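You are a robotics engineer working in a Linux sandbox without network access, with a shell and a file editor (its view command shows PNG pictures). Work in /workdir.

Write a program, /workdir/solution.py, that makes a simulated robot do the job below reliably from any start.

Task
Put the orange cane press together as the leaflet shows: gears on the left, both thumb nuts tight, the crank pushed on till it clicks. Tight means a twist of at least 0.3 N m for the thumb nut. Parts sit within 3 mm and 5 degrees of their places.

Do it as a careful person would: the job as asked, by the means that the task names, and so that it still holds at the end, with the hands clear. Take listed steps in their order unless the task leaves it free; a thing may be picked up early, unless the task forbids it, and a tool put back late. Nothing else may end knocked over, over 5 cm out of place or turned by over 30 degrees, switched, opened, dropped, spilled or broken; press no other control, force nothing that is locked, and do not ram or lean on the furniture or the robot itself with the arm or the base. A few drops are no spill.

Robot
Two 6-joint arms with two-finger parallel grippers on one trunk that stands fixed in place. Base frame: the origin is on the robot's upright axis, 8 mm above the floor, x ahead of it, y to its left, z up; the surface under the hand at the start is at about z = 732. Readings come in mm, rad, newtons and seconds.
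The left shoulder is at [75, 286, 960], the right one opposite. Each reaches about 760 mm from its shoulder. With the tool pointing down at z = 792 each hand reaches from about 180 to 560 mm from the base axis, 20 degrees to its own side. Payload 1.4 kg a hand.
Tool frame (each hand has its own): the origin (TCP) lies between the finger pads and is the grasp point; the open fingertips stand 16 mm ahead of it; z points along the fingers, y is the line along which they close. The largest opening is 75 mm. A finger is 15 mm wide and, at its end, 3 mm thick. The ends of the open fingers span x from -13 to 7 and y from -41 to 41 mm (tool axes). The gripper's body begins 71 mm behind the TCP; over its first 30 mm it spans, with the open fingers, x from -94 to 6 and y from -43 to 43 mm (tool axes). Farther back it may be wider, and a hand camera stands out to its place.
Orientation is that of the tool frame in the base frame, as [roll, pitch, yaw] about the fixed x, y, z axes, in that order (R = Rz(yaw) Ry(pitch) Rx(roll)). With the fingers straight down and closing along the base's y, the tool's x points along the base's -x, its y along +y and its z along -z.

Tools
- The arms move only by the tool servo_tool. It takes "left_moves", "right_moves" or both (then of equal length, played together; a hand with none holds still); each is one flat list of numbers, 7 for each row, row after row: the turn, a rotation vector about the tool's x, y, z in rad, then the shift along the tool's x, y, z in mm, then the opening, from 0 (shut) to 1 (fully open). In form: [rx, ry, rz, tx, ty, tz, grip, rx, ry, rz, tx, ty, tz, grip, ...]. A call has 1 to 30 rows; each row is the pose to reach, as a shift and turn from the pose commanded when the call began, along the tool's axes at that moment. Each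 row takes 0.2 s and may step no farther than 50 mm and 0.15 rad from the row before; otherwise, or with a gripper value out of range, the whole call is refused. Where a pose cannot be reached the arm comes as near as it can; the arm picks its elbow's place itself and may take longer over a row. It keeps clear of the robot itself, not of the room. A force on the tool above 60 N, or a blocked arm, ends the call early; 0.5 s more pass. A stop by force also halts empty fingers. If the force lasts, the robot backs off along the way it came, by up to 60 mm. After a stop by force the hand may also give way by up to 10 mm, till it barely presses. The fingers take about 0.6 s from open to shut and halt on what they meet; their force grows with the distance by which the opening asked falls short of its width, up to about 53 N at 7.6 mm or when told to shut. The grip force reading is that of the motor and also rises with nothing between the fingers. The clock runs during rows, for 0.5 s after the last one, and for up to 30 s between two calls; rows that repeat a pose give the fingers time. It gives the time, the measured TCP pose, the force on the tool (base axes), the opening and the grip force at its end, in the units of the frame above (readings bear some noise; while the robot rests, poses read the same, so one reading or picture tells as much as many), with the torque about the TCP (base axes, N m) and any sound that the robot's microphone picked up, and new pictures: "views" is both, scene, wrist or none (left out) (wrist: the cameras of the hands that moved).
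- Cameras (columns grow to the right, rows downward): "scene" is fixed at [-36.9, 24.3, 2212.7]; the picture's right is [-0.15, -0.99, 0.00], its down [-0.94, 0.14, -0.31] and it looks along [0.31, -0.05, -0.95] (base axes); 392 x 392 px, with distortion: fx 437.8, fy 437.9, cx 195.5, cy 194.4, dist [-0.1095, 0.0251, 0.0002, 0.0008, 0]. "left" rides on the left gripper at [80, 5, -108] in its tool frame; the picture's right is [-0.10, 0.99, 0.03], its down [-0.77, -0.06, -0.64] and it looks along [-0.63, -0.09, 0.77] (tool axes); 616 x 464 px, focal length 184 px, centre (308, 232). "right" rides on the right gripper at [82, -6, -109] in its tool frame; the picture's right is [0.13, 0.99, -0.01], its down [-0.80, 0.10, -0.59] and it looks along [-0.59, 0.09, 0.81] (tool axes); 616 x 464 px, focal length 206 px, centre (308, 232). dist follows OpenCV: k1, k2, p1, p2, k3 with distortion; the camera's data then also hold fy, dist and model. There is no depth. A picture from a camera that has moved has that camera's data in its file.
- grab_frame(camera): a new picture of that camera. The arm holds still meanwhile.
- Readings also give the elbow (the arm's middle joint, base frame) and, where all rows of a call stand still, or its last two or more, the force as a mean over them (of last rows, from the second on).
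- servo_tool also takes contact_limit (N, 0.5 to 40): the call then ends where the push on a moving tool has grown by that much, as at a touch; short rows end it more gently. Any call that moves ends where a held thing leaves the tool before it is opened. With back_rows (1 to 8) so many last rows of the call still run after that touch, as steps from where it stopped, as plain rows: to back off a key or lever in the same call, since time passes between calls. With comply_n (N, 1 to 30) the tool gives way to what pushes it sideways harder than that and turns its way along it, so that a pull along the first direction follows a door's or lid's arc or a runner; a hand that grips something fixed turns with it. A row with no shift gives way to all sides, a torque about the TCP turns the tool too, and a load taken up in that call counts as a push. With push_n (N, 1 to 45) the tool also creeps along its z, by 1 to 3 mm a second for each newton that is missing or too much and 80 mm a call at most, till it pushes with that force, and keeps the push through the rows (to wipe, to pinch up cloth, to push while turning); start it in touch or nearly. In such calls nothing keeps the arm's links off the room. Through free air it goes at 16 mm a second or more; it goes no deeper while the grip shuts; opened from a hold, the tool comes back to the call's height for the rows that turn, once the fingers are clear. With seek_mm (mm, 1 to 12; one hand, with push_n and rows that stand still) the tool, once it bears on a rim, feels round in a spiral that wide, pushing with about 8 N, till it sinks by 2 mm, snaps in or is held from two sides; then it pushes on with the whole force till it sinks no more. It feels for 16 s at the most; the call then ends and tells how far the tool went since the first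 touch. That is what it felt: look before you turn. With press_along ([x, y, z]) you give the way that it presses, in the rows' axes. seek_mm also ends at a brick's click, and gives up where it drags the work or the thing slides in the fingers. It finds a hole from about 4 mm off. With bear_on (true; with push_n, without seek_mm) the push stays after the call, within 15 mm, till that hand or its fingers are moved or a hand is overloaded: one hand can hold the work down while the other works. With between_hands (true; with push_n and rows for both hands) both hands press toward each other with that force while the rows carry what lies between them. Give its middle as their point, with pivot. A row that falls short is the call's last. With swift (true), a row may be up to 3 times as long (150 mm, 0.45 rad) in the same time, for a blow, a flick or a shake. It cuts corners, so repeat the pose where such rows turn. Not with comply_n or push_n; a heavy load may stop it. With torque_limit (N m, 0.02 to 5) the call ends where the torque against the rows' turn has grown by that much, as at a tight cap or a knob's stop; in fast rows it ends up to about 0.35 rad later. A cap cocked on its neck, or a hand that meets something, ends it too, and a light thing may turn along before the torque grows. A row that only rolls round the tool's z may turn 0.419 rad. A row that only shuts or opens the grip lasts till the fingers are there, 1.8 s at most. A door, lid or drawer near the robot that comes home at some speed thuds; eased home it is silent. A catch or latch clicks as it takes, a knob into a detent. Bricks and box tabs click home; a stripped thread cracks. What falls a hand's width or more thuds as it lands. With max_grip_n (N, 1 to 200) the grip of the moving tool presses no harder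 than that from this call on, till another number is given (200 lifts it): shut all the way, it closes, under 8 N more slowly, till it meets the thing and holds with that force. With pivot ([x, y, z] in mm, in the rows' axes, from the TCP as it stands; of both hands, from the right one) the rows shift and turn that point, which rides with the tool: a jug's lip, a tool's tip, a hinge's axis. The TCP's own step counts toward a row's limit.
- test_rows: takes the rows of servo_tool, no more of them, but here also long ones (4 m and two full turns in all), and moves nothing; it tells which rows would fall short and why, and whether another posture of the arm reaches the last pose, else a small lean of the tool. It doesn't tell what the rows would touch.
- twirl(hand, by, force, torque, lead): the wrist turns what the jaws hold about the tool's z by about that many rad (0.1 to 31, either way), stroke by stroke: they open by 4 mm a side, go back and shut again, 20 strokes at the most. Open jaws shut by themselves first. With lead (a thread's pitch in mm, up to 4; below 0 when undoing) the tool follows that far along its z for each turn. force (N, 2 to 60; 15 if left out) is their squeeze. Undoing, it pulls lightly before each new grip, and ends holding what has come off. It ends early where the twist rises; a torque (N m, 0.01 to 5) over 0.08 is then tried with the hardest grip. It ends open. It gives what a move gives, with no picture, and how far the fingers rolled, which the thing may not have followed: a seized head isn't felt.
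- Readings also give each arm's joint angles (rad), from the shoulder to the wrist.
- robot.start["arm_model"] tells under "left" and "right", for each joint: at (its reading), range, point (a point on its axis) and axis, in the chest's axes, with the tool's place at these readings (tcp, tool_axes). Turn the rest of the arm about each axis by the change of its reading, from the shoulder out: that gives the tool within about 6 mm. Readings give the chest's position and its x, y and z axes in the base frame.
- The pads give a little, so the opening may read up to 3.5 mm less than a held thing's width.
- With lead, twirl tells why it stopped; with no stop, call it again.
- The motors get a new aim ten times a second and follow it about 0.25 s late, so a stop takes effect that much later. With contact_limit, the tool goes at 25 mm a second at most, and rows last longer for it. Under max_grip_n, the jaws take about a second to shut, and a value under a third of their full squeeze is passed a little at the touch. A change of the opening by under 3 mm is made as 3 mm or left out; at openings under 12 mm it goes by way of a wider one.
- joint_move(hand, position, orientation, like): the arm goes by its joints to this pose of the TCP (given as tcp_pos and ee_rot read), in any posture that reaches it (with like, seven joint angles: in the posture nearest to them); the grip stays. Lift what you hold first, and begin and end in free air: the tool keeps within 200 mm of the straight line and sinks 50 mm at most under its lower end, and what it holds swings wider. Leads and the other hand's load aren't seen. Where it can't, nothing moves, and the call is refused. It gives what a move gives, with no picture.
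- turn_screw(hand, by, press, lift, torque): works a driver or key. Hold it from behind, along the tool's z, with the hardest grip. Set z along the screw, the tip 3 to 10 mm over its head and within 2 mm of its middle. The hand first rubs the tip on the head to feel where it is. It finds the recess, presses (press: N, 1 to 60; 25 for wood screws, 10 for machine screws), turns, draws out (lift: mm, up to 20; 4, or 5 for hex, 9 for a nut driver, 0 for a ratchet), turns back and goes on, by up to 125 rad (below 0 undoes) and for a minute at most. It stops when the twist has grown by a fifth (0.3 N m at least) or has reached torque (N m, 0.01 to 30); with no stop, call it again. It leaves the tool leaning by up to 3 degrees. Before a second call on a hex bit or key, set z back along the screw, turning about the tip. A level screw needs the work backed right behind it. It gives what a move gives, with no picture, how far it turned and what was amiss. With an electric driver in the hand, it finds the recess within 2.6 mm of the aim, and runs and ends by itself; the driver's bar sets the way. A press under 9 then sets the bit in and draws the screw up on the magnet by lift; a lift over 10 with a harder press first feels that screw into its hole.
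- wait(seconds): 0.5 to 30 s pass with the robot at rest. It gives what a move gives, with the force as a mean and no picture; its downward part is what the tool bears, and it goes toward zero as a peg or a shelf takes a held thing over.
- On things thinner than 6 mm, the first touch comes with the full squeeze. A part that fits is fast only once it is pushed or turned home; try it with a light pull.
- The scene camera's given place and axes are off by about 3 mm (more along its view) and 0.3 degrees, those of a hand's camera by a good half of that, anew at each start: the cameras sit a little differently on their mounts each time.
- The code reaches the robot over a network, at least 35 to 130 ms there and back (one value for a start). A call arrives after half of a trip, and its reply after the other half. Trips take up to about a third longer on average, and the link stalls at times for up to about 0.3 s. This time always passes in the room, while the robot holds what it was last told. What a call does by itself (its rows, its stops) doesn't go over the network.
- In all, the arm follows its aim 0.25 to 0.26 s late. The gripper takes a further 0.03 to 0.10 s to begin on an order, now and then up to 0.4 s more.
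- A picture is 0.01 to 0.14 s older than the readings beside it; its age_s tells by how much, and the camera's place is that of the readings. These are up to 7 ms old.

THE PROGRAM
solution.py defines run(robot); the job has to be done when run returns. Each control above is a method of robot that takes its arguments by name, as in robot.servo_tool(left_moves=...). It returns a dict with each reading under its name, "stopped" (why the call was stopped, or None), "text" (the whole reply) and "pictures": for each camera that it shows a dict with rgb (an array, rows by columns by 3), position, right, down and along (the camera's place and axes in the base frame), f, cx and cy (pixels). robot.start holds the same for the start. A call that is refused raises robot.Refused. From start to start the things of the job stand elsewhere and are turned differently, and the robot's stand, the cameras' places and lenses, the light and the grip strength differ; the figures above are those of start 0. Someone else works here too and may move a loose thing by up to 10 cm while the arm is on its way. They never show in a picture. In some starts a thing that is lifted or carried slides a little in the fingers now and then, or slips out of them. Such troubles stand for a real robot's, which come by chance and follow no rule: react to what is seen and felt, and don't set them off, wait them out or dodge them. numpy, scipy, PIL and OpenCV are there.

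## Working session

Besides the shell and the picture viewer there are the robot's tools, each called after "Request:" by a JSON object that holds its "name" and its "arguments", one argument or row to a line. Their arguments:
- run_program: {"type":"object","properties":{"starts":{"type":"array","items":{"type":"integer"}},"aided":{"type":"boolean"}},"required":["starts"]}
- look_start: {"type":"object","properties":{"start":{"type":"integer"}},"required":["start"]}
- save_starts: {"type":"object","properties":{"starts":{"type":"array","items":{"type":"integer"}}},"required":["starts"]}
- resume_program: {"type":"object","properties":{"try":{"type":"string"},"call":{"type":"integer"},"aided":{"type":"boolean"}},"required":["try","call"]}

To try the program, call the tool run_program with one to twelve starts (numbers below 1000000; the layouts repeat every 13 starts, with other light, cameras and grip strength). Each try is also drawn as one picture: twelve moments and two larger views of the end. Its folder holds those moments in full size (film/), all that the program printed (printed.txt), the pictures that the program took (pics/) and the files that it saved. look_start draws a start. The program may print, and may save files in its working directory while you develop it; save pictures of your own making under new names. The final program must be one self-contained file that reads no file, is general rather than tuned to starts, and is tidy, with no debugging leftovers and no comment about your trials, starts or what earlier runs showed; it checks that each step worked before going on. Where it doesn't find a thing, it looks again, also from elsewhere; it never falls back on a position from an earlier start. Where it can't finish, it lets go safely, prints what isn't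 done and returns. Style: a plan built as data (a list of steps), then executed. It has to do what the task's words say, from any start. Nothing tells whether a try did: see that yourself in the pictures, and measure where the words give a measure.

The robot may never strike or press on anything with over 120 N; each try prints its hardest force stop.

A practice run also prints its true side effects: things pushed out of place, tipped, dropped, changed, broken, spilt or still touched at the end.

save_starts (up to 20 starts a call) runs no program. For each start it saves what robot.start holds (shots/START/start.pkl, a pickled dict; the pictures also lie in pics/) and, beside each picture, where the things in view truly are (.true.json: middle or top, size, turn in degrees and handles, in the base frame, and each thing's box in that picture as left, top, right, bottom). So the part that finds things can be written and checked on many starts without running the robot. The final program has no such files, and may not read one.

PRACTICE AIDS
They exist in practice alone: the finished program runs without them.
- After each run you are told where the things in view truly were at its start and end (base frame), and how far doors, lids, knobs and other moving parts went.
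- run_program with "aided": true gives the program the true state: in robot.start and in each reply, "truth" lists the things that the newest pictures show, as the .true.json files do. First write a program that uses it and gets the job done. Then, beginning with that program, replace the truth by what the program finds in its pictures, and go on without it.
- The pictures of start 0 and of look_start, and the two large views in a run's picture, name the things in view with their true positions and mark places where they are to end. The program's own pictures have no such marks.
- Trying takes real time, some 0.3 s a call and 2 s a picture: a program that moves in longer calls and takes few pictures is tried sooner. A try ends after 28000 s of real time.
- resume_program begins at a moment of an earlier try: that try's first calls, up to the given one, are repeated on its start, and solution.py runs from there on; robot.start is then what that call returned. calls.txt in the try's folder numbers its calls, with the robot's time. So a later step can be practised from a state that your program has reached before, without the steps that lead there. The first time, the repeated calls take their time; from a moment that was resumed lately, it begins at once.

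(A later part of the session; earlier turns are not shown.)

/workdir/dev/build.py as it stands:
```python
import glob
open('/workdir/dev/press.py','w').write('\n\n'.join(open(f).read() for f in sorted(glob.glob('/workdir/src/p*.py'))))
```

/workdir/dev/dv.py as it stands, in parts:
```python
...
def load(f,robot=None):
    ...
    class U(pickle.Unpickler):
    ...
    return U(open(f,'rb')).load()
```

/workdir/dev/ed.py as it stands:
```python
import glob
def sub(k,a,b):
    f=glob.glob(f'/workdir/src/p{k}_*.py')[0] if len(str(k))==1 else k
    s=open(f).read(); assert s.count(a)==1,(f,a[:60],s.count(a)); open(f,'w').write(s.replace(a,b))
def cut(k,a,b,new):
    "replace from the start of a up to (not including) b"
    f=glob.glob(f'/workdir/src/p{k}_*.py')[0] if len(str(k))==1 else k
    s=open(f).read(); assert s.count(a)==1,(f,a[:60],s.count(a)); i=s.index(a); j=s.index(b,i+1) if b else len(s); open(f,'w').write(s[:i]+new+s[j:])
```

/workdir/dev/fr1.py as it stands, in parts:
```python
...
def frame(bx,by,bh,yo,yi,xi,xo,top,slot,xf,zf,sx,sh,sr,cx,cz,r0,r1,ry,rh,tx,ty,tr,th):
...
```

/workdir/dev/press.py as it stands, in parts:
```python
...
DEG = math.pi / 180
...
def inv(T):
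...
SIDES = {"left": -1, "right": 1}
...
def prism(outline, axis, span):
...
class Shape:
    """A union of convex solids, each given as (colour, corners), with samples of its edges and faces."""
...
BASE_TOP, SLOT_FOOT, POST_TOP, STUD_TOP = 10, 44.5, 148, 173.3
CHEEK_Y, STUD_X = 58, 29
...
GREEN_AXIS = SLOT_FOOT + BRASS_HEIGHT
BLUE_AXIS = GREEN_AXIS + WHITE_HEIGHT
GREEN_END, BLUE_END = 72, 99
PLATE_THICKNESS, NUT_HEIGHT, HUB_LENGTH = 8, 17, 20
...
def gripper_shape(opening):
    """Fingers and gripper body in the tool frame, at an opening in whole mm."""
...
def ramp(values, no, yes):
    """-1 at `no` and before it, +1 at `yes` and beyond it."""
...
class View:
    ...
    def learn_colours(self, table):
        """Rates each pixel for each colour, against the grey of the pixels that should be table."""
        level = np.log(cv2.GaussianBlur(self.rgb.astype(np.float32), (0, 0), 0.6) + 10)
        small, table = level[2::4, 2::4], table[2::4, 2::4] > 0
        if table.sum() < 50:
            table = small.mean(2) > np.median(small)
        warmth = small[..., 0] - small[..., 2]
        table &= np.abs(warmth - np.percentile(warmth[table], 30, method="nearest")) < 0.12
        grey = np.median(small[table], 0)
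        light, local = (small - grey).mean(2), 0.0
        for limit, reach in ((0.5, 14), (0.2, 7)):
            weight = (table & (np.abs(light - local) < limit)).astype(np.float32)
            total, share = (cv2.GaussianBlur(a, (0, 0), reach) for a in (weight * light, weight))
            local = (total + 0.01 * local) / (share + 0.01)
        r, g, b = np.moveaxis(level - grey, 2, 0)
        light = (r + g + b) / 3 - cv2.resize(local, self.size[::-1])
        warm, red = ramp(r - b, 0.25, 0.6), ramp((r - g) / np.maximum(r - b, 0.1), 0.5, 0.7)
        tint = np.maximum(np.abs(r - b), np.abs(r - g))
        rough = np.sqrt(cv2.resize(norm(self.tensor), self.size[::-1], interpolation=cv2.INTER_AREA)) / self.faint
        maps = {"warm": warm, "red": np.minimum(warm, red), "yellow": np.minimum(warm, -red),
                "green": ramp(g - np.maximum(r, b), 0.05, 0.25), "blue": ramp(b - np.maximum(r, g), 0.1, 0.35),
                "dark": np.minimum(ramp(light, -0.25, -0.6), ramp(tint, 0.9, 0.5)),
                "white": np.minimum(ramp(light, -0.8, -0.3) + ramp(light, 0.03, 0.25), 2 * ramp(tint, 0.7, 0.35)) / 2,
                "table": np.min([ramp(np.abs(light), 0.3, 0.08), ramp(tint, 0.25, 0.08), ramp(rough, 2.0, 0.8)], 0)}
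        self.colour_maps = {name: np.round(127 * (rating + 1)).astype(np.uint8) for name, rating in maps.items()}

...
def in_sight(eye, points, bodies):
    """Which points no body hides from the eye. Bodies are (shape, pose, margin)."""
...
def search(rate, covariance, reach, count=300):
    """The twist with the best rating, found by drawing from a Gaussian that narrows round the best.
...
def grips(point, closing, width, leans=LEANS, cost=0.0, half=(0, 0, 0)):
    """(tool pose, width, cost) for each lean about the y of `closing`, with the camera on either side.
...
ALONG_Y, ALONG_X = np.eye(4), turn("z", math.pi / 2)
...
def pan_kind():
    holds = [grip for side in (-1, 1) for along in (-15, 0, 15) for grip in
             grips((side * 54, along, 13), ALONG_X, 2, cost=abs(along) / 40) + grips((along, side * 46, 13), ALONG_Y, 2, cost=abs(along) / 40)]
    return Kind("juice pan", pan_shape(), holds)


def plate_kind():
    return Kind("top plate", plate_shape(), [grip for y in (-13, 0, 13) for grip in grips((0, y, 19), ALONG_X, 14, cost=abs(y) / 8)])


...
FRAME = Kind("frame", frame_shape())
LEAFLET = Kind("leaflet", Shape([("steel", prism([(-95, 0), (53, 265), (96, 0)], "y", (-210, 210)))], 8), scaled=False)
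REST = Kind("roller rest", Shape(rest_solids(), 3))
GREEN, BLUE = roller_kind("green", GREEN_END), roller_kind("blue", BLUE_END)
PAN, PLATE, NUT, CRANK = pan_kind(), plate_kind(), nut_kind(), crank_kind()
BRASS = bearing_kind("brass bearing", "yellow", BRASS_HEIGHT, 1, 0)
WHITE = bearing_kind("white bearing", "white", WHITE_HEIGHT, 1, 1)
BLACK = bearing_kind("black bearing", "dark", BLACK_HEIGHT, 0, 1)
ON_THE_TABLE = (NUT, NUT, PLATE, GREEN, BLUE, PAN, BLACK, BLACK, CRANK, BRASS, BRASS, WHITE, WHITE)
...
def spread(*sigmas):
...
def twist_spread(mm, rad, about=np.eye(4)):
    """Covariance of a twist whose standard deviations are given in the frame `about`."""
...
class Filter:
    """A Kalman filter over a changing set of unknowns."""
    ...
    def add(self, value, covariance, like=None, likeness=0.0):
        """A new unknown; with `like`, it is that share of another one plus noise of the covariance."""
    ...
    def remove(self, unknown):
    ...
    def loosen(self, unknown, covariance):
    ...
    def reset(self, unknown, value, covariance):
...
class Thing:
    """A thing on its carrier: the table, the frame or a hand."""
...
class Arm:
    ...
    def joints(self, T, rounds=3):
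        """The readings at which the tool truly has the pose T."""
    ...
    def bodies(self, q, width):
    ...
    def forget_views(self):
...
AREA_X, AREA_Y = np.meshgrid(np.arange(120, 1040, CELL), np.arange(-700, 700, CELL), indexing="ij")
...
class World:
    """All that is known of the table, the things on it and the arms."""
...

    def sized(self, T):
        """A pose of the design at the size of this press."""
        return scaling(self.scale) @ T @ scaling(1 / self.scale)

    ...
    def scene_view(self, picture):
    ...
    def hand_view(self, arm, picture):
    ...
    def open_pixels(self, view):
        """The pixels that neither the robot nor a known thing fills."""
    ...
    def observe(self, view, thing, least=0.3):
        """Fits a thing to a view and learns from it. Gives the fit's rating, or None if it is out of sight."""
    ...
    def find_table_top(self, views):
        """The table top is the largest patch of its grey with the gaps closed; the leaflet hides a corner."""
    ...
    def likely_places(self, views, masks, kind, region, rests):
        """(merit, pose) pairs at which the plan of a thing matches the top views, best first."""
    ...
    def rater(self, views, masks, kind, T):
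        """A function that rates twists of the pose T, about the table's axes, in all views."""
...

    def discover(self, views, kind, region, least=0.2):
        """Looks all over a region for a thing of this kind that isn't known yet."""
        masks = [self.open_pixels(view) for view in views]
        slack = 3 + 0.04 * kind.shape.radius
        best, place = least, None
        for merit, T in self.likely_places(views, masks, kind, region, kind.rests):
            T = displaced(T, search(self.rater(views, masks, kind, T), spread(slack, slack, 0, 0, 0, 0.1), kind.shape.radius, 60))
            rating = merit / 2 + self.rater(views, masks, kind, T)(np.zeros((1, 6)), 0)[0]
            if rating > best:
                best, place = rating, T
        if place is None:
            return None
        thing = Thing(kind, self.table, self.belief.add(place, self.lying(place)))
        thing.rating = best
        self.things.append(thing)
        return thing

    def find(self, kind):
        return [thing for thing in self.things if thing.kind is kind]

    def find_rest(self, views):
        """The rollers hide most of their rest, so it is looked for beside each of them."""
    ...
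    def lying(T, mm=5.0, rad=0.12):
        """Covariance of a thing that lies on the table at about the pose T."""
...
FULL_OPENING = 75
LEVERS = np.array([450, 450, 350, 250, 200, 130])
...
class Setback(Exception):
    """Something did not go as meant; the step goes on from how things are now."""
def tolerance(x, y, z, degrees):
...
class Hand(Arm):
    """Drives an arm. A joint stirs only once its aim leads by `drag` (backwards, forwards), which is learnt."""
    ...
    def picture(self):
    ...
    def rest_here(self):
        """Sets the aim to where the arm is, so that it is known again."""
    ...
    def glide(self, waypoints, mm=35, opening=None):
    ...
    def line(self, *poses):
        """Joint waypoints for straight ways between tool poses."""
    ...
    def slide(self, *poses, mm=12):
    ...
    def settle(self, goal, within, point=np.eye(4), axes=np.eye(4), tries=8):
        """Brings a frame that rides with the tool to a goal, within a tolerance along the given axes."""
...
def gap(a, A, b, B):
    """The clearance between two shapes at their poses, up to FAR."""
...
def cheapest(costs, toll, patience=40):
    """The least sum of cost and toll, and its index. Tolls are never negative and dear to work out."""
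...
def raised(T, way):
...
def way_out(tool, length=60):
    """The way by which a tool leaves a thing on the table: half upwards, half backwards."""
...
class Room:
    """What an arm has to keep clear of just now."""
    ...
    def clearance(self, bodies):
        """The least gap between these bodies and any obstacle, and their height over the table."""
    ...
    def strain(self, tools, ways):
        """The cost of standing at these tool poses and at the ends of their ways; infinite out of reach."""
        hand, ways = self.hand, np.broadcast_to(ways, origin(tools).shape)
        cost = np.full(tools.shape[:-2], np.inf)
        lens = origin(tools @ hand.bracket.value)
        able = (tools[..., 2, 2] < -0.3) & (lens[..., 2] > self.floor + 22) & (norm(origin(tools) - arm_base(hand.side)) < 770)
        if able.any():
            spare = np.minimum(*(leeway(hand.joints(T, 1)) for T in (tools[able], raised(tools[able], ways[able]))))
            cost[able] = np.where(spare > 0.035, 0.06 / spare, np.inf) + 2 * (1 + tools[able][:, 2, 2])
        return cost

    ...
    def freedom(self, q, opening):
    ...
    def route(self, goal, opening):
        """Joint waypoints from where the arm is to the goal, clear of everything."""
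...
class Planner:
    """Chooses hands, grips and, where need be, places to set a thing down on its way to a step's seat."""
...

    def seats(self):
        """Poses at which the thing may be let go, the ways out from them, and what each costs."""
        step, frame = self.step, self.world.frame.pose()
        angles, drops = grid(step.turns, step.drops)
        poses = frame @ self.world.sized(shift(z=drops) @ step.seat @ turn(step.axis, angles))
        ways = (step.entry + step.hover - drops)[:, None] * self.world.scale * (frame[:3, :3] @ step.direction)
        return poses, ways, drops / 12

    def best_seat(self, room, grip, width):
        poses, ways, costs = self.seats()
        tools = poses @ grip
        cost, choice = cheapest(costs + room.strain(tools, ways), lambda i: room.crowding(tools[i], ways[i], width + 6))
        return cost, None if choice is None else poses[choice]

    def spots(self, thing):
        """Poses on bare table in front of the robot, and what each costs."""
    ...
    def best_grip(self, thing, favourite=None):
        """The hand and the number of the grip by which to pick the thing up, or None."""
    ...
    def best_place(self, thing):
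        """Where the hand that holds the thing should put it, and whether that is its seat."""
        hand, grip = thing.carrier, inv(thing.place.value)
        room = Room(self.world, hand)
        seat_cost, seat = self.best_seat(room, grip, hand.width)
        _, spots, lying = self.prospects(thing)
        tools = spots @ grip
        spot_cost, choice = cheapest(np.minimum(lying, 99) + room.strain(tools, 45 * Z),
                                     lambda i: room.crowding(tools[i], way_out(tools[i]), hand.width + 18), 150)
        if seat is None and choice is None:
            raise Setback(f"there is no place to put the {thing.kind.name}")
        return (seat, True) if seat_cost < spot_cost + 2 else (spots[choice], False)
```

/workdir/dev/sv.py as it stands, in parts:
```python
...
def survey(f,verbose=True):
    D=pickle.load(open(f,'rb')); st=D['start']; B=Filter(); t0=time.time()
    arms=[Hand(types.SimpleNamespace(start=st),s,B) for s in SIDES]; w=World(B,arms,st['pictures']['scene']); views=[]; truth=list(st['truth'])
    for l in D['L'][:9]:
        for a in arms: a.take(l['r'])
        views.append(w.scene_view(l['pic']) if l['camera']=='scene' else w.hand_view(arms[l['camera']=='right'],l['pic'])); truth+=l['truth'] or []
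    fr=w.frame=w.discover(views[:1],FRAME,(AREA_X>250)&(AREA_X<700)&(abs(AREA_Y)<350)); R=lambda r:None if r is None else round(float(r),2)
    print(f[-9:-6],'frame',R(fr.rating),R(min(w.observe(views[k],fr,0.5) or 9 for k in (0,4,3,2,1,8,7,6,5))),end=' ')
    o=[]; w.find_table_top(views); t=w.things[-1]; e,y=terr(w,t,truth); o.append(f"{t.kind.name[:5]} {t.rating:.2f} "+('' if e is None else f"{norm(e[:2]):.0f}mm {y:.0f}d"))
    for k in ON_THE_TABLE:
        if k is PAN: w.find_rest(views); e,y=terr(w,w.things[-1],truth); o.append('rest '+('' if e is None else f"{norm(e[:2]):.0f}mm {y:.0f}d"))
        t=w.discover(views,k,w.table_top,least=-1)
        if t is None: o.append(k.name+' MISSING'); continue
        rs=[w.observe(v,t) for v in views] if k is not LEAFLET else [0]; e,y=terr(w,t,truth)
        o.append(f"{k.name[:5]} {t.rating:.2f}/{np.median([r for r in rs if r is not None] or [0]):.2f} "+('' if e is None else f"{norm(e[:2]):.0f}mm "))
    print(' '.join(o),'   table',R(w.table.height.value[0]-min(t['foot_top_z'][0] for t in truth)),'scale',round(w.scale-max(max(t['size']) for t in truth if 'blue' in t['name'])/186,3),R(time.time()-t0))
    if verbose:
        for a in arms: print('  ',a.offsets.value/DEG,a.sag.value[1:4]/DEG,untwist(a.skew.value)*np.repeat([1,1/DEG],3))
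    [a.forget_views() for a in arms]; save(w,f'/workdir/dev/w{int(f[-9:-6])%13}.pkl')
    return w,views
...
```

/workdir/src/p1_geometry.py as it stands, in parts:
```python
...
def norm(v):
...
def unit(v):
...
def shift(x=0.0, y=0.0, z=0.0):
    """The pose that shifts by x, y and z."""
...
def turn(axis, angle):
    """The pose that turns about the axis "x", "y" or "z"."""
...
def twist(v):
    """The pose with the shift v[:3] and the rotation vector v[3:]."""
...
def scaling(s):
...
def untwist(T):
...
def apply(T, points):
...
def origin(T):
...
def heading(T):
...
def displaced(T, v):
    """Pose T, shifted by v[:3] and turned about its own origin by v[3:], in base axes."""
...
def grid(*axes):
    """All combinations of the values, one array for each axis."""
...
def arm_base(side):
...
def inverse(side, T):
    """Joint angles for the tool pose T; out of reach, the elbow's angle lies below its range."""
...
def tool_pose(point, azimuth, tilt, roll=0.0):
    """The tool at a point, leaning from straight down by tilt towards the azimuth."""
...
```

```bash
cd /workdir/src && cat > p9_work.py <<'E'
# ------------------------------------------------------------------------------------- the work

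SURVEY = ((-15, 340, 1020, 5), (5, 430, 1060, 28), (35, 420, 1060, 25), (55, 350, 1020, 5))
PARKED = (-70, 290, 1040, 15)


def stance(side, inwards, radius, height, tilt):
    """Joint angles for a tool place that is given round the arm's own base, in degrees and mm."""
    azimuth = SIDES[side] * inwards * DEG
    x, y, _ = arm_base(side) + radius * turn("z", azimuth)[:3, 0]
    return inverse(side, tool_pose((x, y, height), azimuth, tilt * DEG))


class Worker:
    """Looks, moves and fetches things."""

    def __init__(self, robot):
        self.robot, self.belief = robot, Filter()
        self.hands = [Hand(robot, side, self.belief) for side in SIDES]
        self.world = World(self.belief, self.hands, robot.start["pictures"]["scene"])
        self.busy = None

    def scene(self):
        return self.world.scene_view(self.robot.grab_frame(camera="scene")["pictures"]["scene"])

    def begin(self):
        """Lifts both arms and swings them aside."""
        for hand in self.hands:
            hand.rest_here()
            lifted, parked = hand.q - (0, 0.35, 0, 0, 0, 0), stance(hand.side, *PARKED)
            hand.glide([lifted, np.r_[parked[0], lifted[1:]], parked], opening=FULL_OPENING)
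            hand.rest_here()

    def survey(self):
        """Looks over the table with all cameras, and finds the frame and whatever is not known yet."""
        world, views = self.world, [self.scene()]
        for hand in self.hands:
            for place in SURVEY:
                hand.glide([stance(hand.side, *place)])
                views.insert(1, world.hand_view(hand, hand.picture()))
            hand.glide([stance(hand.side, *place) for place in (SURVEY[2], SURVEY[1], PARKED)])
        world.frame = world.discover(views[:1], FRAME, (np.abs(AREA_X - 480) < 230) & (np.abs(AREA_Y) < 350))
        for view in views:
            world.observe(view, world.frame, 0.5)
        world.find_table_top(views)
        for kind in ON_THE_TABLE:
            thing = world.discover(views, kind, world.table_top)
            for view in views * (thing is not None):
                world.observe(view, thing)
            if kind is BLUE:
                world.find_rest(views)

    def go(self, hand, q, opening=None):
        """Takes a hand to a posture by a clear way, once the other one has made room."""
        if self.busy not in (None, hand):
            self.park()
        self.busy = hand
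        hand.glide(Room(self.world, hand).route(q, max(hand.width, opening or 0)), opening=opening)

    def park(self):
        if self.busy:
            self.go(self.busy, stance(self.busy.side, *PARKED))
        self.busy = None

    def look(self, hand, subject=None):
        """Takes a picture with a hand's camera and learns from the things near it, but for the subject."""
        world = self.world
        view = world.hand_view(hand, hand.picture())
        hand.forget_views()
        for thing in world.things:
            if thing is world.frame:
                world.observe(view, thing, 0.45)
            elif thing is not subject and thing.kind.grips and thing.carrier is world.table and norm(origin(thing.pose() - view.pose())) < 330:
                self.belief.loosen(thing.place, world.lying(thing.place.value, 0.7, 0.02))
                world.observe(view, thing, 0.5)
        return view

    def look_at(self, thing, hand):
        """Takes a picture from where a hand's camera sees the thing well."""
        world, body = self.world, self.world.body(thing)
        room, middle = Room(world, hand), apply(body, [thing.kind.shape.centre])[0]
        bearing = math.atan2(*(middle - arm_base(hand.side))[1::-1])
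        back, aside, up, tilt, roll = grid((-40, 20, 80), (-90, -45, 0, 45, 90), (70, 120, 170, 220), (0.2, 0.55), (-0.9, 0, 0.9))
        tools = shift(*middle) @ turn("z", bearing) @ tool_pose((-back, aside, up), 0, tilt, roll)
        others = [(other.kind.bulk, world.body(other), -0.5) for other in world.things if other is not thing]
        points, normals, _ = (values[::5] for values in thing.kind.shape.faces)
        points, normals = apply(body, points), normals @ body[:3, :3].T
        costs = room.strain(tools, 0 * Z) / 2
        for i in np.flatnonzero(np.isfinite(costs)):
            camera = tools[i] @ hand.lens
            rays = points - origin(camera)
            seen = in_sight(origin(camera), points, others + [(gripper_shape(FULL_OPENING), tools[i], 3)]) & (unit(rays) @ camera[:3, 2] > 0.7)
            area = (seen * np.maximum(-(unit(rays) * normals).sum(1), 0)).mean() * (150 / max(norm(rays).mean(), 150))**2
            costs[i] += 0.5 / (area + 0.01) + norm((hand.joints(tools[i]) - hand.q) * LEVERS) / 300
        _, choice = cheapest(costs, lambda i: np.inf if room.freedom(hand.joints(tools[i]), FULL_OPENING) < 20 else 0, 300)
        if choice is None:
            raise Setback(f"the {thing.kind.name} cannot be looked at")
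        self.go(hand, hand.joints(tools[choice]), FULL_OPENING)
        return self.look(hand, thing)

    def look_at_load(self, hand, thing):
        """Sees how the thing sits in the fingers, as it may have slid."""
        view = self.look(hand, thing)
        for slack in (1, 5):
            self.belief.loosen(thing.place, twist_spread(slack * np.array([1, 0.1, 1]), slack * np.array([0.005, 0.04, 0.005]), inv(thing.place.value)))
            if (self.world.observe(view, thing) or 0) >= 0.3:
                return
        raise Setback(f"the {thing.kind.name} is not seen in the fingers")

    def pick(self, thing, planner):
        """Goes over a thing, makes sure of its place, grips it and lifts it."""
        world, choice = self.world, planner.best_grip(thing, self.busy)
        if choice is None:
            raise Setback(f"the {thing.kind.name} cannot be gripped")
        hand, number = choice
        grip, opening = planner.grips[number], planner.opening(number)
        tool = thing.pose() @ grip
        self.go(hand, hand.joints(raised(tool, way_out(tool))), FULL_OPENING)
        if not world.confirm([self.look(hand, thing)], thing):
            raise Setback(f"the {thing.kind.name} is not where it was")
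        tool = thing.pose() @ grip
        hand.glide(hand.line(hand.pose(), raised(tool, way_out(tool, 40)), raised(tool, way_out(tool, 4))), 12, opening)
        if hand.settle(tool, tolerance(1.3, 1.5, 1.3, 2), axes=tool) > 3:
            hand.slide(raised(tool, way_out(tool)))
            raise Setback(f"the fingers did not get to the {thing.kind.name}")
        hand.grip(0)
        if not -3.5 < hand.width - planner.widths[number] < 3.5:
            hand.grip(opening)
            hand.slide(raised(tool, way_out(tool)))
            raise Setback(f"the fingers missed the {thing.kind.name}")
        place = inv(hand.pose()) @ thing.pose()
        off = untwist(place @ grip) * (1, 0, 1, 0, 1, 0)
        place = twist(off) @ inv(grip)
        world.hand_over(thing, hand, place, twist_spread((2.5, 0.7, 2.5), (0.015, 0.06, 0.015), inv(place)))
        hand.slide(raised(tool, way_out(tool)))

    def set_down(self, hand, thing, spot):
        """Puts the held thing on the table."""
        world = self.world
        self.go(hand, hand.joints(raised(spot, 45 * Z) @ inv(thing.place.value)))
        self.look_at_load(hand, thing)
        hand.slide(*(raised(spot, height * Z) @ inv(thing.place.value) for height in (25, 3)))
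        hand.settle(spot, tolerance(6, 6, 1.2, 2.5), thing.place.value, tries=5)
        place = inv(world.table.pose()) @ spot
        place = shift(*(origin(thing.pose()) - origin(spot))[:2]) @ place
        hand.grip(hand.width + 20)
        world.hand_over(thing, world.table, place, world.lying(place, 3, 0.08))
        hand.slide(raised(hand.pose(), way_out(hand.pose())))

    def line_up(self, hand, thing, step, seat):
        """Brings the held thing just before the mouth of its seat. Gives its poses on the way in, by the way left."""
        world = self.world
        place = inv(world.frame.pose()) @ seat
        drop = origin(place - world.sized(step.seat)) @ step.direction

        def on_way(left):
            return world.frame.pose() @ raised(place, (max(left * world.scale, drop) - drop) * step.direction)

        self.go(hand, hand.joints(on_way(step.entry + step.hover) @ inv(thing.place.value)))
        self.look_at_load(hand, thing)
        hand.slide(*(on_way(step.entry + spare) @ inv(thing.place.value) for spare in (0.8 * step.hover, 8)))
        for _ in range(3):
            self.look_at_load(hand, thing)
            before = thing.pose()
            miss = hand.settle(on_way(step.entry + 5), step.aim, thing.place.value, world.frame.pose())
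            if miss < 1 and norm(origin(thing.pose() - before)) < 4:
                break
        return on_way

    def let_go(self, hand, thing, step, on_way):
        world = self.world
        place = inv(world.frame.pose()) @ on_way(0)
        place[:3, 3] = origin(world.sized(step.seat))
        out = on_way(step.entry + step.hover) @ inv(thing.place.value)
        hand.grip(hand.width + 12)
        world.hand_over(thing, world.frame, place, twist_spread(1.5, 0.03))
        hand.slide(out)

    def lower_in(self, hand, thing, step, seat):
        """Lowers the held thing into its seat and lets it go."""
        on_way = self.line_up(hand, thing, step, seat)
        grip = inv(thing.place.value)
        hand.slide(on_way(step.entry - 14) @ grip, mm=4)
        hand.slide(on_way(0) @ grip, mm=8)
        miss = hand.settle(on_way(0), tolerance(4, 4, 1.5, 4), thing.place.value, self.world.frame.pose(), 4)
        if miss > 4:
            hand.slide(on_way(step.entry + step.hover) @ grip)
            raise Setback(f"the {thing.kind.name} did not go in")
        self.let_go(hand, thing, step, on_way)

    def check_seat(self, thing, step):
        world = self.world
        rating = world.observe(self.look_at(thing, self.busy), thing, 0.2)
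        off = origin(thing.place.value - world.sized(step.seat))
        print("  seat", rating, off)
        thing.fitted = True

    def advance(self, step, planner):
        """Does the next thing that the step needs. Tells whether the step is done."""
        world = self.world
        parts = [thing for thing in world.find(step.kind) if not thing.fitted]
        if not parts:
            self.park()
            world.discover([self.scene()], step.kind, world.table_top)
            return False
        thing = min(parts, key=lambda part: (part.carrier is world.table, norm(origin(part.pose() - world.frame.pose()))))
        if thing.carrier is world.table:
            self.pick(thing, planner)
        elif thing.carrier is world.frame:
            step.finish(self, thing, step)
        else:
            self.look_at_load(thing.carrier, thing)
            pose, is_seat = planner.best_place(thing)
            if is_seat:
                step.fit(self, thing.carrier, thing, step, pose)
            else:
                self.set_down(thing.carrier, thing, pose)
        return thing.fitted


# ------------------------------------------------------------------------------------- the plan

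@dataclass(eq=False)
class Step:
    """One part to fit. It comes to its `seat` in the frame against `direction`, and meets its guides `entry` before.

    It is lined up there within `aim`. It may be turned about its `axis` by `turns`, and let go `drops` short of the seat.
    """
    title: str
    kind: Kind
    seat: np.ndarray
    entry: float
    aim: np.ndarray
    hover: float = 38
    drops: tuple = (0,)
    axis: str = "z"
    turns: tuple = (0, math.pi)
    direction: tuple = (0, 0, 1)
    fit: callable = Worker.lower_in
    finish: callable = Worker.check_seat

    def __post_init__(self):
        self.direction = np.array(self.direction, float)


ANY_TURN = tuple(np.arange(0, 360, 15) * DEG)


def bearing_steps(kind, height):
    return [Step(f"{side} {kind.name}", kind, shift(0, -SIDES[side] * CHEEK_Y, height), POST_TOP - height,
                 tolerance(1.0, 0.4, 2.0, 1.2), drops=(0, 8, 16, 24, 34, 46)[:int((POST_TOP - height) / 17) + 1]) for side in SIDES]


def roller_step(kind, height):
    return Step(kind.name, kind, shift(z=height), 22, tolerance(2.0, 1.0, 2.5, 1.5), STUD_TOP - height + 20, (0, 5), "y", ANY_TURN)


PLAN = [
    Step("juice pan", PAN, shift(z=BASE_TOP), POST_TOP - BASE_TOP, tolerance(2.0, 1.0, 3.0, 1.5)),
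    *bearing_steps(BRASS, SLOT_FOOT),
    roller_step(GREEN, GREEN_AXIS),
    *bearing_steps(WHITE, GREEN_AXIS),
    roller_step(BLUE, BLUE_AXIS),
    *bearing_steps(BLACK, BLUE_AXIS),
    Step("top plate", PLATE, shift(z=POST_TOP), STUD_TOP - POST_TOP, tolerance(0.5, 0.5, 2.0, 0.6), 25),
    *(Step(f"{side} thumb nut", NUT, shift(SIDES[side] * STUD_X, -SIDES[side] * CHEEK_Y, POST_TOP + PLATE_THICKNESS),
           STUD_TOP - POST_TOP - PLATE_THICKNESS, tolerance(0.5, 0.5, 2.0, 1.5), 25, (12,), turns=ANY_TURN) for side in SIDES),
    Step("crank", CRANK, shift(0, 18 - BLUE_END, BLUE_AXIS), 18, tolerance(0.5, 2.0, 0.5, 1.0), 25, axis="y",
         turns=tuple(np.arange(-90, 91, 15) * DEG), direction=(0, -1, 0)),
]
E
cd ../dev && python3 - <<'E'
from ed import *
sub(3,'''                "table": np.min(''','''                "print": ramp(cv2.GaussianBlur(rough, (0, 0), 3), 0.6, 1.6),
                "table": np.min(''')
sub(4,'Shape([("steel", prism([(-95, 0)','Shape([("print", prism([(-95, 0)')
E
cat > pl.py <<'E'
from dv import *
for n in sys.argv[1:]:
    w=load(f'w{n}.pkl'); t0=time.time(); o=[]
    for a in w.arms: a.q=stance(a.side,*PARKED)
    for st in PLAN:
        p=Planner(w,st); t=[t for t in w.find(st.kind) if not t.fitted][0]; s=st.title.replace('left','L').replace('right','R')[:7]+':'
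        for leg in range(4):
            c=p.best_grip(t)
            if c is None: s+=f' NOGRIP({origin(t.pose())[0]:.0f},{origin(t.pose())[1]:.0f},seat {p.seat_costs.min():.1f})'; break
            h,g=c; h.q=h.joints(t.pose()@p.grips[g]); h.width=p.widths[g]; t.carrier=h; t.place.value=inv(p.grips[g]); tl=lambda T:round(math.acos(-T[2,2])/DEG)
            s+=f' {h.side[0]}[{p.cost:.1f}]{tl(h.pose())}'
            try: T,seat=p.best_place(t)
            except Setback: s+=' NOPLACE'; break
            finally: h.q=stance(h.side,*PARKED)
            s+=f'>{tl(T@p.grips[g])}'
            if seat: s+=f'd{origin(inv(w.frame.pose())@T-w.sized(st.seat))[2]:.0f}'; break
            t.carrier=w.table; t.place.value=inv(w.table.pose())@T
        t.carrier=w.frame; t.place.value=w.sized(st.seat); t.fitted=True; o.append(s)
    print(n,' | '.join(o),round(time.time()-t0),flush=True)
E
python3 build.py && (python3 sv.py 133 138 > /tmp/a.txt 2>&1 & python3 sv.py 142 137 > /tmp/b.txt 2>&1; wait; cat /tmp/a.txt /tmp/b.txt | grep frame | sed -E 's/thumb.*crank/.../' ); time python3 pl.py 0
```

```text
133 frame 0.79 0.73 leafl 0.62 21mm -2d ... 0.78/0.43 14mm  brass 0.79/0.55 17mm  brass 0.73/0.38 24mm  white 0.28/0.05 24mm  white 0.10/-0.40 596mm     table 3.78 scale -0.011 20.0
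138 frame 0.78 0.68 leafl 0.78 12mm 1d ... 0.87/0.63 3mm  brass 0.67/0.32 11mm  brass 0.65/0.37 13mm  white 0.47/0.29 8mm  white 0.32/0.01 10mm     table -2.52 scale 0.001 17.54
142 frame 0.54 0.76 leafl 0.72 14mm -0d ... 1.05/0.63 6mm  brass 0.90/0.58 7mm  brass 0.83/0.32 9mm  white 0.42/0.25 9mm  white 0.35/0.08 5mm     table 2.57 scale -0.006 19.08
137 frame 0.55 0.66 leafl 0.59 3mm 0d ... 0.87/0.47 6mm  brass 0.96/0.65 5mm  brass 0.88/0.44 6mm  white 0.62/0.37 5mm  white 0.40/0.07 6mm     table 2.55 scale -0.007 17.92
0 juice p: NOGRIP(309,-439,seat inf) | L brass: l[6.3]50>50d33 | R brass: r[5.4]50>50d15 | green g: r[3.1]30>33d0 | L white: r[2.9]25>25d8 | R white: l[7.6]0>0 r[2.3]5>5d8 | blue ge: r[2.9]10>18d-0 | L black: l[5.7]40>40d15 | R black: l[8.7]5>5 r[3.1]5>5d15 | top pla: l[5.9]50>50d-0 | L thumb: r[2.3]0>0d12 | R thumb: r[2.3]0>0d12 | crank: r[2.5]15>15d0 25
real	0m25.967s
user	0m24.861s
sys	0m1.146s
```

```bash
cd /workdir/dev && cat > pl2.py <<'E'
from dv import *
w=load('w0.pkl'); w.size.value[0]=1; h=w.arms[1]; F=FRAME.bulk; print(h.lens[:3,3])
for st in PLAN[1:3]:
  for flip in (0,math.pi):
    o=[]
    for lean in range(-20,56,5):
        g=grips(np.array([0,0,11.]),ALONG_Y,25,np.array([-lean*DEG]),0,(10,0,.5))[0][0]
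        for d in range(0,60,2):
            c=min(gap(sh,shift(z=d+u)@st.seat@turn('z',flip)@g,F,np.eye(4)) for sh in (gripper_shape(31),h.camera_shape) for u in (0,15,30,50,70))
            if c>2.5: break
        o.append(f'{lean}:{d}')
    print(st.title,flip,*o)
st=PLAN[0]
for along in (-15,0,15):
    o=[]
    for lean in range(0,56,5):
        g=grips((-54,along,13),ALONG_X,2,np.array([-lean*DEG]))[0][0]
        o.append(f'{lean}:'+'/'.join('%.0f'%min(gap(sh,shift(z=u)@st.seat@g,F,np.eye(4)) for u in range(0,160,10)) for sh in (gripper_shape(8),h.camera_shape)))
    print(along,*o)
E
python3 pl2.py
```

```text
[  82.05  -11.45 -110.73]
left brass bearing 0 -20:26 -15:24 -10:22 -5:20 0:16 5:14 10:12 15:20 20:46 25:48 30:46 35:44 40:40 45:36 50:30 55:20
left brass bearing 3.141592653589793 -20:48 -15:48 -10:46 -5:44 0:42 5:40 10:36 15:32 20:26 25:22 30:26 35:24 40:22 45:20 50:14 55:8
right brass bearing 0 -20:48 -15:48 -10:46 -5:44 0:42 5:40 10:36 15:32 20:26 25:22 30:26 35:24 40:22 45:20 50:14 55:8
right brass bearing 3.141592653589793 -20:26 -15:24 -10:22 -5:20 0:16 5:14 10:12 15:20 20:46 25:48 30:46 35:44 40:40 45:36 50:30 55:20
-15 0:-7/-1 5:-6/0 10:-6/1 15:-7/2 20:-0/4 25:-2/5 30:-11/6 35:-16/7 40:-16/9 45:-16/15 50:-14/21 55:-10/25
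0 0:-14/-3 5:-8/-2 10:-8/-0 15:-7/1 20:-7/2 25:-6/3 30:-0/4 35:-10/5 40:-16/6 45:-16/7 50:-16/10 55:-16/16
15 0:-16/-5 5:-16/-3 10:-12/-2 15:-8/-1 20:-8/0 25:-7/1 30:-7/2 35:-4/3 40:-10/4 45:-16/5 50:-16/7 55:-16/7
```

```bash
cd /workdir/dev && python3 - <<'E'
from ed import *
cut(8,'    def seats(self)','    def best_seat','''    def seats(self):
        """Poses at which the thing may be let go, the ways out from them, and what each costs."""
        step, frame = self.step, self.world.frame.pose()
        ways = (step.entry + step.hover - step.drops)[:, None] * self.world.scale * (frame[:3, :3] @ step.direction)
        return frame @ self.world.sized(step.releases), ways, step.drops / 20

''')
sub(8,"return cost, None if choice is None else poses[choice]","return cost, choice")
sub(8,"+ 2 * (1 + tools[able][:, 2, 2])","+ 14 * (1 + tools[able][:, 2, 2])**2")
sub(8,'''        """Where the hand that holds the thing should put it, and whether that is its seat."""''','''        """Where the hand that holds the thing should put it: the number of a release, or else a pose on the table."""''')
sub(8,"return (seat, True) if seat_cost < spot_cost + 2 else (spots[choice], False)","return (seat[0], None) if seat_cost < spot_cost + 2 else (None, spots[choice])")
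sub(9,'''            pose, is_seat = planner.best_place(thing)
            if is_seat:
                step.fit(self, thing.carrier, thing, step, pose)
            else:
                self.set_down(thing.carrier, thing, pose)''','''            release, spot = planner.best_place(thing)
            if spot is None:
                step.fit(self, thing.carrier, thing, step, release)
            else:
                self.set_down(thing.carrier, thing, spot)''')
cut(9,'    def line_up','        self.go(hand, hand.joints(on_way','''    def line_up(self, hand, thing, step, release):
        """Brings the held thing just before the mouth of its seat. Gives its poses on the way in, by the way left."""
        world = self.world

        def on_way(left):
            return world.frame.pose() @ world.sized(raised(step.releases[release], max(left - step.drops[release], 0) * step.direction))

''')
sub(9,'''step, seat):
        """Lowers the held thing into its seat and lets it go."""
        on_way = self.line_up(hand, thing, step, seat)''','''step, release):
        """Lowers the held thing into its seat and lets it go."""
        on_way = self.line_up(hand, thing, step, release)''')
sub(9,'''        place = inv(world.frame.pose()) @ on_way(0)
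        place[:3, 3] = origin(world.sized(step.seat))
''','''        place = world.sized(step.seat)
''')
cut(9,'@dataclass(eq=False)\nclass Step',None,'''@dataclass(eq=False)
class Step:
    """One part to fit. It comes to its `seat` in the frame against `direction`, and meets its guides `entry` before.

    It is lined up there within `aim`, held in one of the `attitudes`, and let go one of the `drops` short of the seat.
    """
    title: str
    kind: Kind
    seat: np.ndarray
    attitudes: np.ndarray
    entry: float
    aim: np.ndarray
    hover: float = 38
    drops: tuple = (0,)
    direction: tuple = (0, 0, 1)
    fit: callable = Worker.lower_in
    finish: callable = Worker.check_seat

    def __post_init__(self):
        self.direction = np.array(self.direction, float)
        which, self.drops = grid(np.arange(len(self.attitudes)), self.drops)
        self.releases = raised(self.seat @ self.attitudes[which], self.drops[:, None] * self.direction)


EITHER_WAY = turn("z", np.array([0, math.pi]))
ANY_TURN = np.arange(0, 360, 15) * DEG
FAR_EDGE_UP = np.vstack([shift(-55) @ turn("y", -tilt * DEG) @ shift(55) @ EITHER_WAY for tilt in (25, 30)])


def bearing_steps(kind, height, drops):
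    return [Step(f"{side} {kind.name}", kind, shift(0, -SIDES[side] * CHEEK_Y, height), EITHER_WAY, POST_TOP - height,
                 tolerance(1.0, 0.4, 2.0, 1.2), drops=drops) for side in SIDES]


def roller_step(kind, height):
    return Step(kind.name, kind, shift(z=height), turn("y", ANY_TURN), 22, tolerance(2.0, 1.0, 2.5, 1.5), STUD_TOP - height + 20, (0, 5))


def nut_step(side):
    seat = shift(SIDES[side] * STUD_X, -SIDES[side] * CHEEK_Y, POST_TOP + PLATE_THICKNESS)
    return Step(f"{side} thumb nut", NUT, seat, turn("z", ANY_TURN), STUD_TOP - seat[2, 3], tolerance(0.5, 0.5, 2.0, 1.5), 25, (12,))


PLAN = [
    Step("juice pan", PAN, shift(z=BASE_TOP), FAR_EDGE_UP, POST_TOP - BASE_TOP, tolerance(2.0, 1.0, 3.0, 1.5), 25),
    *bearing_steps(BRASS, SLOT_FOOT, (16, 24, 32, 40, 48)),
    roller_step(GREEN, GREEN_AXIS),
    *bearing_steps(WHITE, GREEN_AXIS, (0, 8, 16, 24)),
    roller_step(BLUE, BLUE_AXIS),
    *bearing_steps(BLACK, BLUE_AXIS, (8, 14)),
    Step("top plate", PLATE, shift(z=POST_TOP), EITHER_WAY, STUD_TOP - POST_TOP, tolerance(0.5, 0.5, 2.0, 0.6), 25),
    *map(nut_step, SIDES),
    Step("crank", CRANK, shift(0, 18 - BLUE_END, BLUE_AXIS), turn("y", np.arange(-90, 91, 15) * DEG), 18,
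         tolerance(0.5, 2.0, 0.5, 1.0), 25, direction=(0, -1, 0)),
]
''')
cut(6,'    def discover(self','    def find(self','''    def best_place(self, views, kind, region, rests):
        """The rating and the pose of what looks most like a thing of this kind that isn't known yet."""
        masks = [self.open_pixels(view) for view in views]
        slack = 3 + 0.04 * kind.shape.radius
        best, place = -1, None
        for merit, T in self.likely_places(views, masks, kind, region, rests):
            T = displaced(T, search(self.rater(views, masks, kind, T), spread(slack, slack, 0, 0, 0, 0.1), kind.shape.radius, 60))
            rating = merit / 2 + self.rater(views, masks, kind, T)(np.zeros((1, 6)), 0)[0]
            if rating > best:
                best, place = rating, T
        return best, place

    def discover(self, views, kind, region, least=0.2):
        rating, place = self.best_place(views, kind, region, kind.rests)
        if rating <= least:
            return None
        thing = Thing(kind, self.table, self.belief.add(place, self.lying(place)))
        thing.rating = rating
        self.things.append(thing)
        return thing

    def confirm(self, views, thing):
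        """Looks for a thing at its place and around it, and forgets it if it is gone. Tells whether it has stayed."""
        old, kind = thing.place.value, thing.kind
        self.belief.loosen(thing.place, self.lying(old, 3, 0.08))
        if (self.observe(views[0], thing, 0.55) or 0) >= 0.55:
            return True
        self.things.remove(thing)
        rating, place = self.best_place(views, kind, np.hypot(AREA_X - old[0, 3], AREA_Y - old[1, 3]) < 130,
                                        [self.sized(shift(-old[0, 3], -old[1, 3]) @ old, -1)])
        if rating < 0.3:
            self.belief.remove(thing.place)
            return False
        self.things.append(thing)
        yaw = heading(place @ inv(old))
        place = displaced(place, np.r_[0, 0, 0, -Z * (kind.period * round(yaw / kind.period) if kind.period else yaw)])
        self.belief.reset(thing.place, place, self.lying(place))
        self.observe(views[0], thing, 0.15)
        return norm(origin(place - old)) < 12 and abs(heading(place @ inv(old))) < 0.25

    def hand_over(self, thing, carrier, place, covariance):
        thing.carrier = carrier
        self.belief.reset(thing.place, place, covariance)

''')
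sub(6,'''    def sized(self, T):''','''    def sized(self, T, power=1):''')
sub(6,'scaling(self.scale) @ T @ scaling(1 / self.scale)','scaling(self.scale**power) @ T @ scaling(self.scale**-power)')
sub('pl.py',"try: T,seat=p.best_place(t)","try: k,T=p.best_place(t); seat=T is None; T=p.seats()[0][k] if seat else T")
sub('pl.py',"origin(inv(w.frame.pose())@T-w.sized(st.seat))[2]","st.drops[k]")
E
python3 build.py; (python3 pl.py 0 1 2 3 4 5 > /tmp/a.txt 2>&1 & python3 pl.py 6 7 8 9 10 12 > /tmp/b.txt 2>&1; wait; cat /tmp/a.txt /tmp/b.txt)
```

```text
0 juice p: r[11.9]0>0 r[7.9]40>46d0 | L brass: r[5.0]25>25d48 | R brass: r[7.0]50>50d16 | green g: r[3.1]30>33d0 | L white: r[2.5]25>25d8 | R white: l[7.3]5>5 r[1.9]15>15d8 | blue ge: r[2.7]10>18d5 | L black: l[7.9]35>35d14 | R black: l[8.2]10>10 r[2.7]0>0d14 | top pla: l[8.1]50>50d0 | L thumb: r[1.9]0>0d12 | R thumb: r[1.9]0>0d12 | crank: r[2.4]15>15d0 24
1 juice p: r[16.4]45>45 r[8.3]40>46d0 | L brass: r[4.5]20>20d48 | R brass: r[4.5]35>35d32 | green g: r[3.1]30>33d0 | L white: r[2.3]15>15d8 | R white: r[2.1]15>15d8 | blue ge: r[3.1]18>18d0 | L black: l[8.6]40>40d14 | R black: l[7.9]15>15 r[2.8]15>15d14 | top pla: r[4.3]5>5d0 | L thumb: l[3.4]30>30d12 | R thumb: r[4.0]30>30d12 | crank: r[2.2]15>15d0 24
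2 juice p: r[5.3]30>38d0 | L brass: l[6.4]40>40d48 | R brass: r[3.6]25>25d32 | green g: r[3.7]33>33d5 | L white: l[5.0]45>45d16 | R white: l[7.7]15>15 r[2.1]20>20d8 | blue ge: r[2.5]33>30d0 | L black: r[3.8]15>15d14 | R black: l[8.0]20>20 r[2.6]10>10d14 | top pla: NOGRIP(672,-70,seat 0.4) | L thumb: r[2.6]30>30d12 | R thumb: r[2.5]30>30d12 | crank: l[7.0]7>8 r[2.1]22>22d0 19
3 juice p: r[7.6]40>46d0 | L brass: l[5.2]30>30d48 | R brass: l[13.4]45>45 r[3.5]20>20d32 | green g: r[8.6]10>10 r[2.8]30>33d0 | L white: l[3.1]30>30d8 | R white: r[10.9]55>55d8 | blue ge: r[4.1]18>18d0 | L black: l[6.0]30>30d14 | R black: l[8.6]55>55d14 | top pla: l[7.3]50>50d0 | L thumb: r[2.2]10>10d12 | R thumb: r[3.3]30>30d12 | crank: l[7.0]7>8 r[2.2]22>22d0 22
4 juice p: r[10.3]40>46d0 | L brass: l[2.8]0>0d16 | R brass: l[3.9]15>15d32 | green g: r[3.0]30>33d0 | L white: l[9.3]15>15 l[2.2]10>10d8 | R white: l[2.1]15>15d8 | blue ge: r[1.8]30>30d0 | L black: l[4.1]0>0d14 | R black: l[2.8]15>15d14 | top pla: l[6.3]5>5d0 | L thumb: l[2.9]10>10d12 | R thumb: l[3.1]10>10d12 | crank: r[7.2]8>7d0 25
5 juice p: r[5.5]30>38d0 | L brass: l[6.1]40>40d48 | R brass: r[3.7]25>25d32 | green g: r[8.5]20>20 r[3.0]30>33d5 | L white: l[4.3]40>40d16 | R white: l[4.7]45>45d8 | blue ge: r[8.3]18>18 r[1.6]20>25d0 | L black: l[4.0]20>20d14 | R black: r[3.8]35>35d14 | top pla: NOGRIP(634,138,seat 0.5) | L thumb: l[1.9]20>20d12 | R thumb: r[2.0]20>20d12 | crank: r[1.9]23>22d0 19
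6 juice p: r[7.2]20>36d0 | L brass: r[5.7]35>35d48 | R brass: r[5.6]40>40d32 | green g: r[7.2]42>57d0 | L white: l[7.6]10>10 r[2.7]25>25d16 | R white: l[9.7]20>20 r[2.7]30>30d8 | blue ge: NOGRIP(729,-158,seat 0.6) | L black: r[5.5]35>35d14 | R black: r[3.3]30>30d14 | top pla: l[5.6]35>35d0 | L thumb: l[2.0]20>20d12 | R thumb: r[3.4]40>40d12 | crank: r[2.4]23>22d0 19
7 juice p: r[10.9]40>48d0 | L brass: r[3.7]10>10d16 | R brass: r[6.5]35>35d24 | green g: r[8.1]0>0 r[3.0]30>33d0 | L white: r[9.2]0>0 r[2.3]15>15d8 | R white: l[6.9]5>5 r[2.1]0>0d8 | blue ge: r[3.5]10>10d5 | L black: l[8.2]30>30d14 | R black: r[5.8]45>45d14 | top pla: r[6.4]5>5d0 | L thumb: r[2.4]0>0d12 | R thumb: r[2.4]0>0d12 | crank: r[2.4]15>15d0 25
8 juice p: r[8.9]30>41d0 | L brass: l[3.0]5>5d16 | R brass: l[3.7]20>20d32 | green g: r[8.2]10>10 r[3.0]30>33d5 | L white: l[8.3]15>15 l[2.2]15>15d8 | R white: l[2.4]25>25d8 | blue ge: r[2.2]20>25d0 | L black: l[3.8]5>5d14 | R black: l[3.8]35>35d14 | top pla: l[5.6]30>30d0 | L thumb: l[1.9]0>0d12 | R thumb: r[2.1]10>10d12 | crank: r[3.1]7>7d0 24
9 juice p: l[11.5]0>0 r[7.5]40>46d0 | L brass: r[5.2]35>35d48 | R brass: r[3.5]20>20d32 | green g: r[3.2]30>33d5 | L white: l[3.6]35>35d8 | R white: l[7.0]5>5 r[2.2]20>20d8 | blue ge: r[3.0]25>25d0 | L black: l[7.4]30>30d14 | R black: l[7.8]5>5 r[3.0]20>20d14 | top pla: NOGRIP(667,42,seat 0.4) | L thumb: r[2.3]10>10d12 | R thumb: l[5.7]50>50d12 | crank: r[2.1]23>23d0 21
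10 juice p: r[9.2]40>46d0 | L brass: r[4.7]15>15d48 | R brass: r[3.7]25>25d24 | green g: r[3.7]30>33d0 | L white: r[2.6]25>25d8 | R white: l[7.0]15>15 r[2.2]15>15d8 | blue ge: r[3.6]18>18d5 | L black: l[9.8]5>5 r[5.1]15>15d14 | R black: l[7.7]5>5 r[2.9]20>20d14 | top pla: r[7.7]45>45d0 | L thumb: r[3.7]30>30d12 | R thumb: r[5.1]40>40d12 | crank: l[8.2]30>30 r[2.5]15>15d0 20
12 juice p: r[6.3]30>38d0 | L brass: r[4.9]15>15d40 | R brass: r[3.8]15>15d40 | green g: r[3.1]30>33d5 | L white: r[3.1]15>15d16 | R white: r[2.3]25>25d8 | blue ge: r[2.8]25>25d0 | L black: l[4.5]25>25d14 | R black: r[6.0]45>45d14 | top pla: NOGRIP(704,-14,seat 0.3) | L thumb: r[1.7]10>10d12 | R thumb: l[6.8]10>10 r[1.7]10>10d12 | crank: r[2.1]22>22d0 22
```

```bash
cd /workdir/dev && cat > pl2.py <<'E'
from dv import *
w=load('w0.pkl'); st=PLAN[0]; p=Planner(w,st); t=w.find(PAN)[0]
for a in w.arms: a.q=stance(a.side,*PARKED)
h=w.arms[1]; R=Room(w,h,t); poses,ways,c=p.seats()
for lean in (-30,-15,0,15,30):
  for g,_,_ in grips((-54,0,13),ALONG_X,2,np.array([lean*DEG])):
    T=poses[0]@w.sized(g); q=h.joints(T)
    print(lean,q,h.joints(raised(T,ways[0])),R.strain(T[None],ways[:1]),np.array([R.clearance([b]) for b in h.bodies(q,8)]).T.round())
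E
python3 pl2.py
```

```text
-30 [ 0.36  0.45  2.51 -0.45  1.22 -1.17] [ 0.36 -0.06  2.27  0.3   1.22 -1.17] [0.76] [[ -1.  25.  25.  25.  25.]
 [ 11.  66. 186. 204. 134.]]
-30 [ 0.08  0.62  2.49 -0.51  1.09  1.72] [0.08 0.03 2.35 0.23 1.09 1.72] [0.82] [[ -2.  25.  25.  25.  17.]
 [ 11. 105. 183. 172.  95.]]
-15 [ 0.51  0.46  2.41 -0.27  1.53 -1.06] [ 0.51  0.01  2.16  0.43  1.53 -1.06] [0.34] [[ -1.  25.  25.  25.  25.]
 [ 11.  96. 186. 211. 141.]]
-15 [ 0.22  0.5   2.51 -0.4   1.41  1.83] [ 0.22 -0.04  2.3   0.35  1.41  1.83] [0.48] [[ -1.  25.  25.  25.  22.]
 [ 11. 120. 185. 195. 121.]]
0 [ 0.63  0.54  2.23 -0.03  1.8  -0.93] [ 0.63  0.15  2.    0.59  1.8  -0.93] [0.26] [[ -1.  25.  25.  25.  18.]
 [ 12. 121. 184. 209. 139.]]
0 [ 0.38  0.44  2.45 -0.2   1.73  1.98] [ 0.38 -0.03  2.2   0.51  1.73  1.98] [0.85] [[ -1.  25.  25.  25.  25.]
 [ 12. 109. 186. 210. 138.]]
15 [ 0.71  0.69  2.    0.26  2.03 -0.77] [ 0.71  0.34  1.81  0.81  2.03 -0.77] [0.37] [[ -1.  25.  25.  25.  25.]
 [ 11. 120. 183. 196. 128.]]
15 [0.52 0.48 2.31 0.07 2.01 2.16] [0.52 0.08 2.05 0.73 2.01 2.16] [inf] [[ -1.  25.  25.  25.   8.]
 [ 11.  85. 185. 217. 146.]]
30 [ 0.76  0.9   1.71  0.62  2.2  -0.59] [ 0.76  0.56  1.58  1.08  2.2  -0.59] [0.82] [[ -2.  25.  25.  25.  25.]
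 [ 11. 105. 183. 170.  92.]]
30 [0.64 0.61 2.08 0.44 2.23 2.4 ] [0.64 0.26 1.85 1.02 2.23 2.4 ] [inf] [[ -1.  10.  25.  25.  10.]
 [ 11.  56. 183. 211. 140.]]
```

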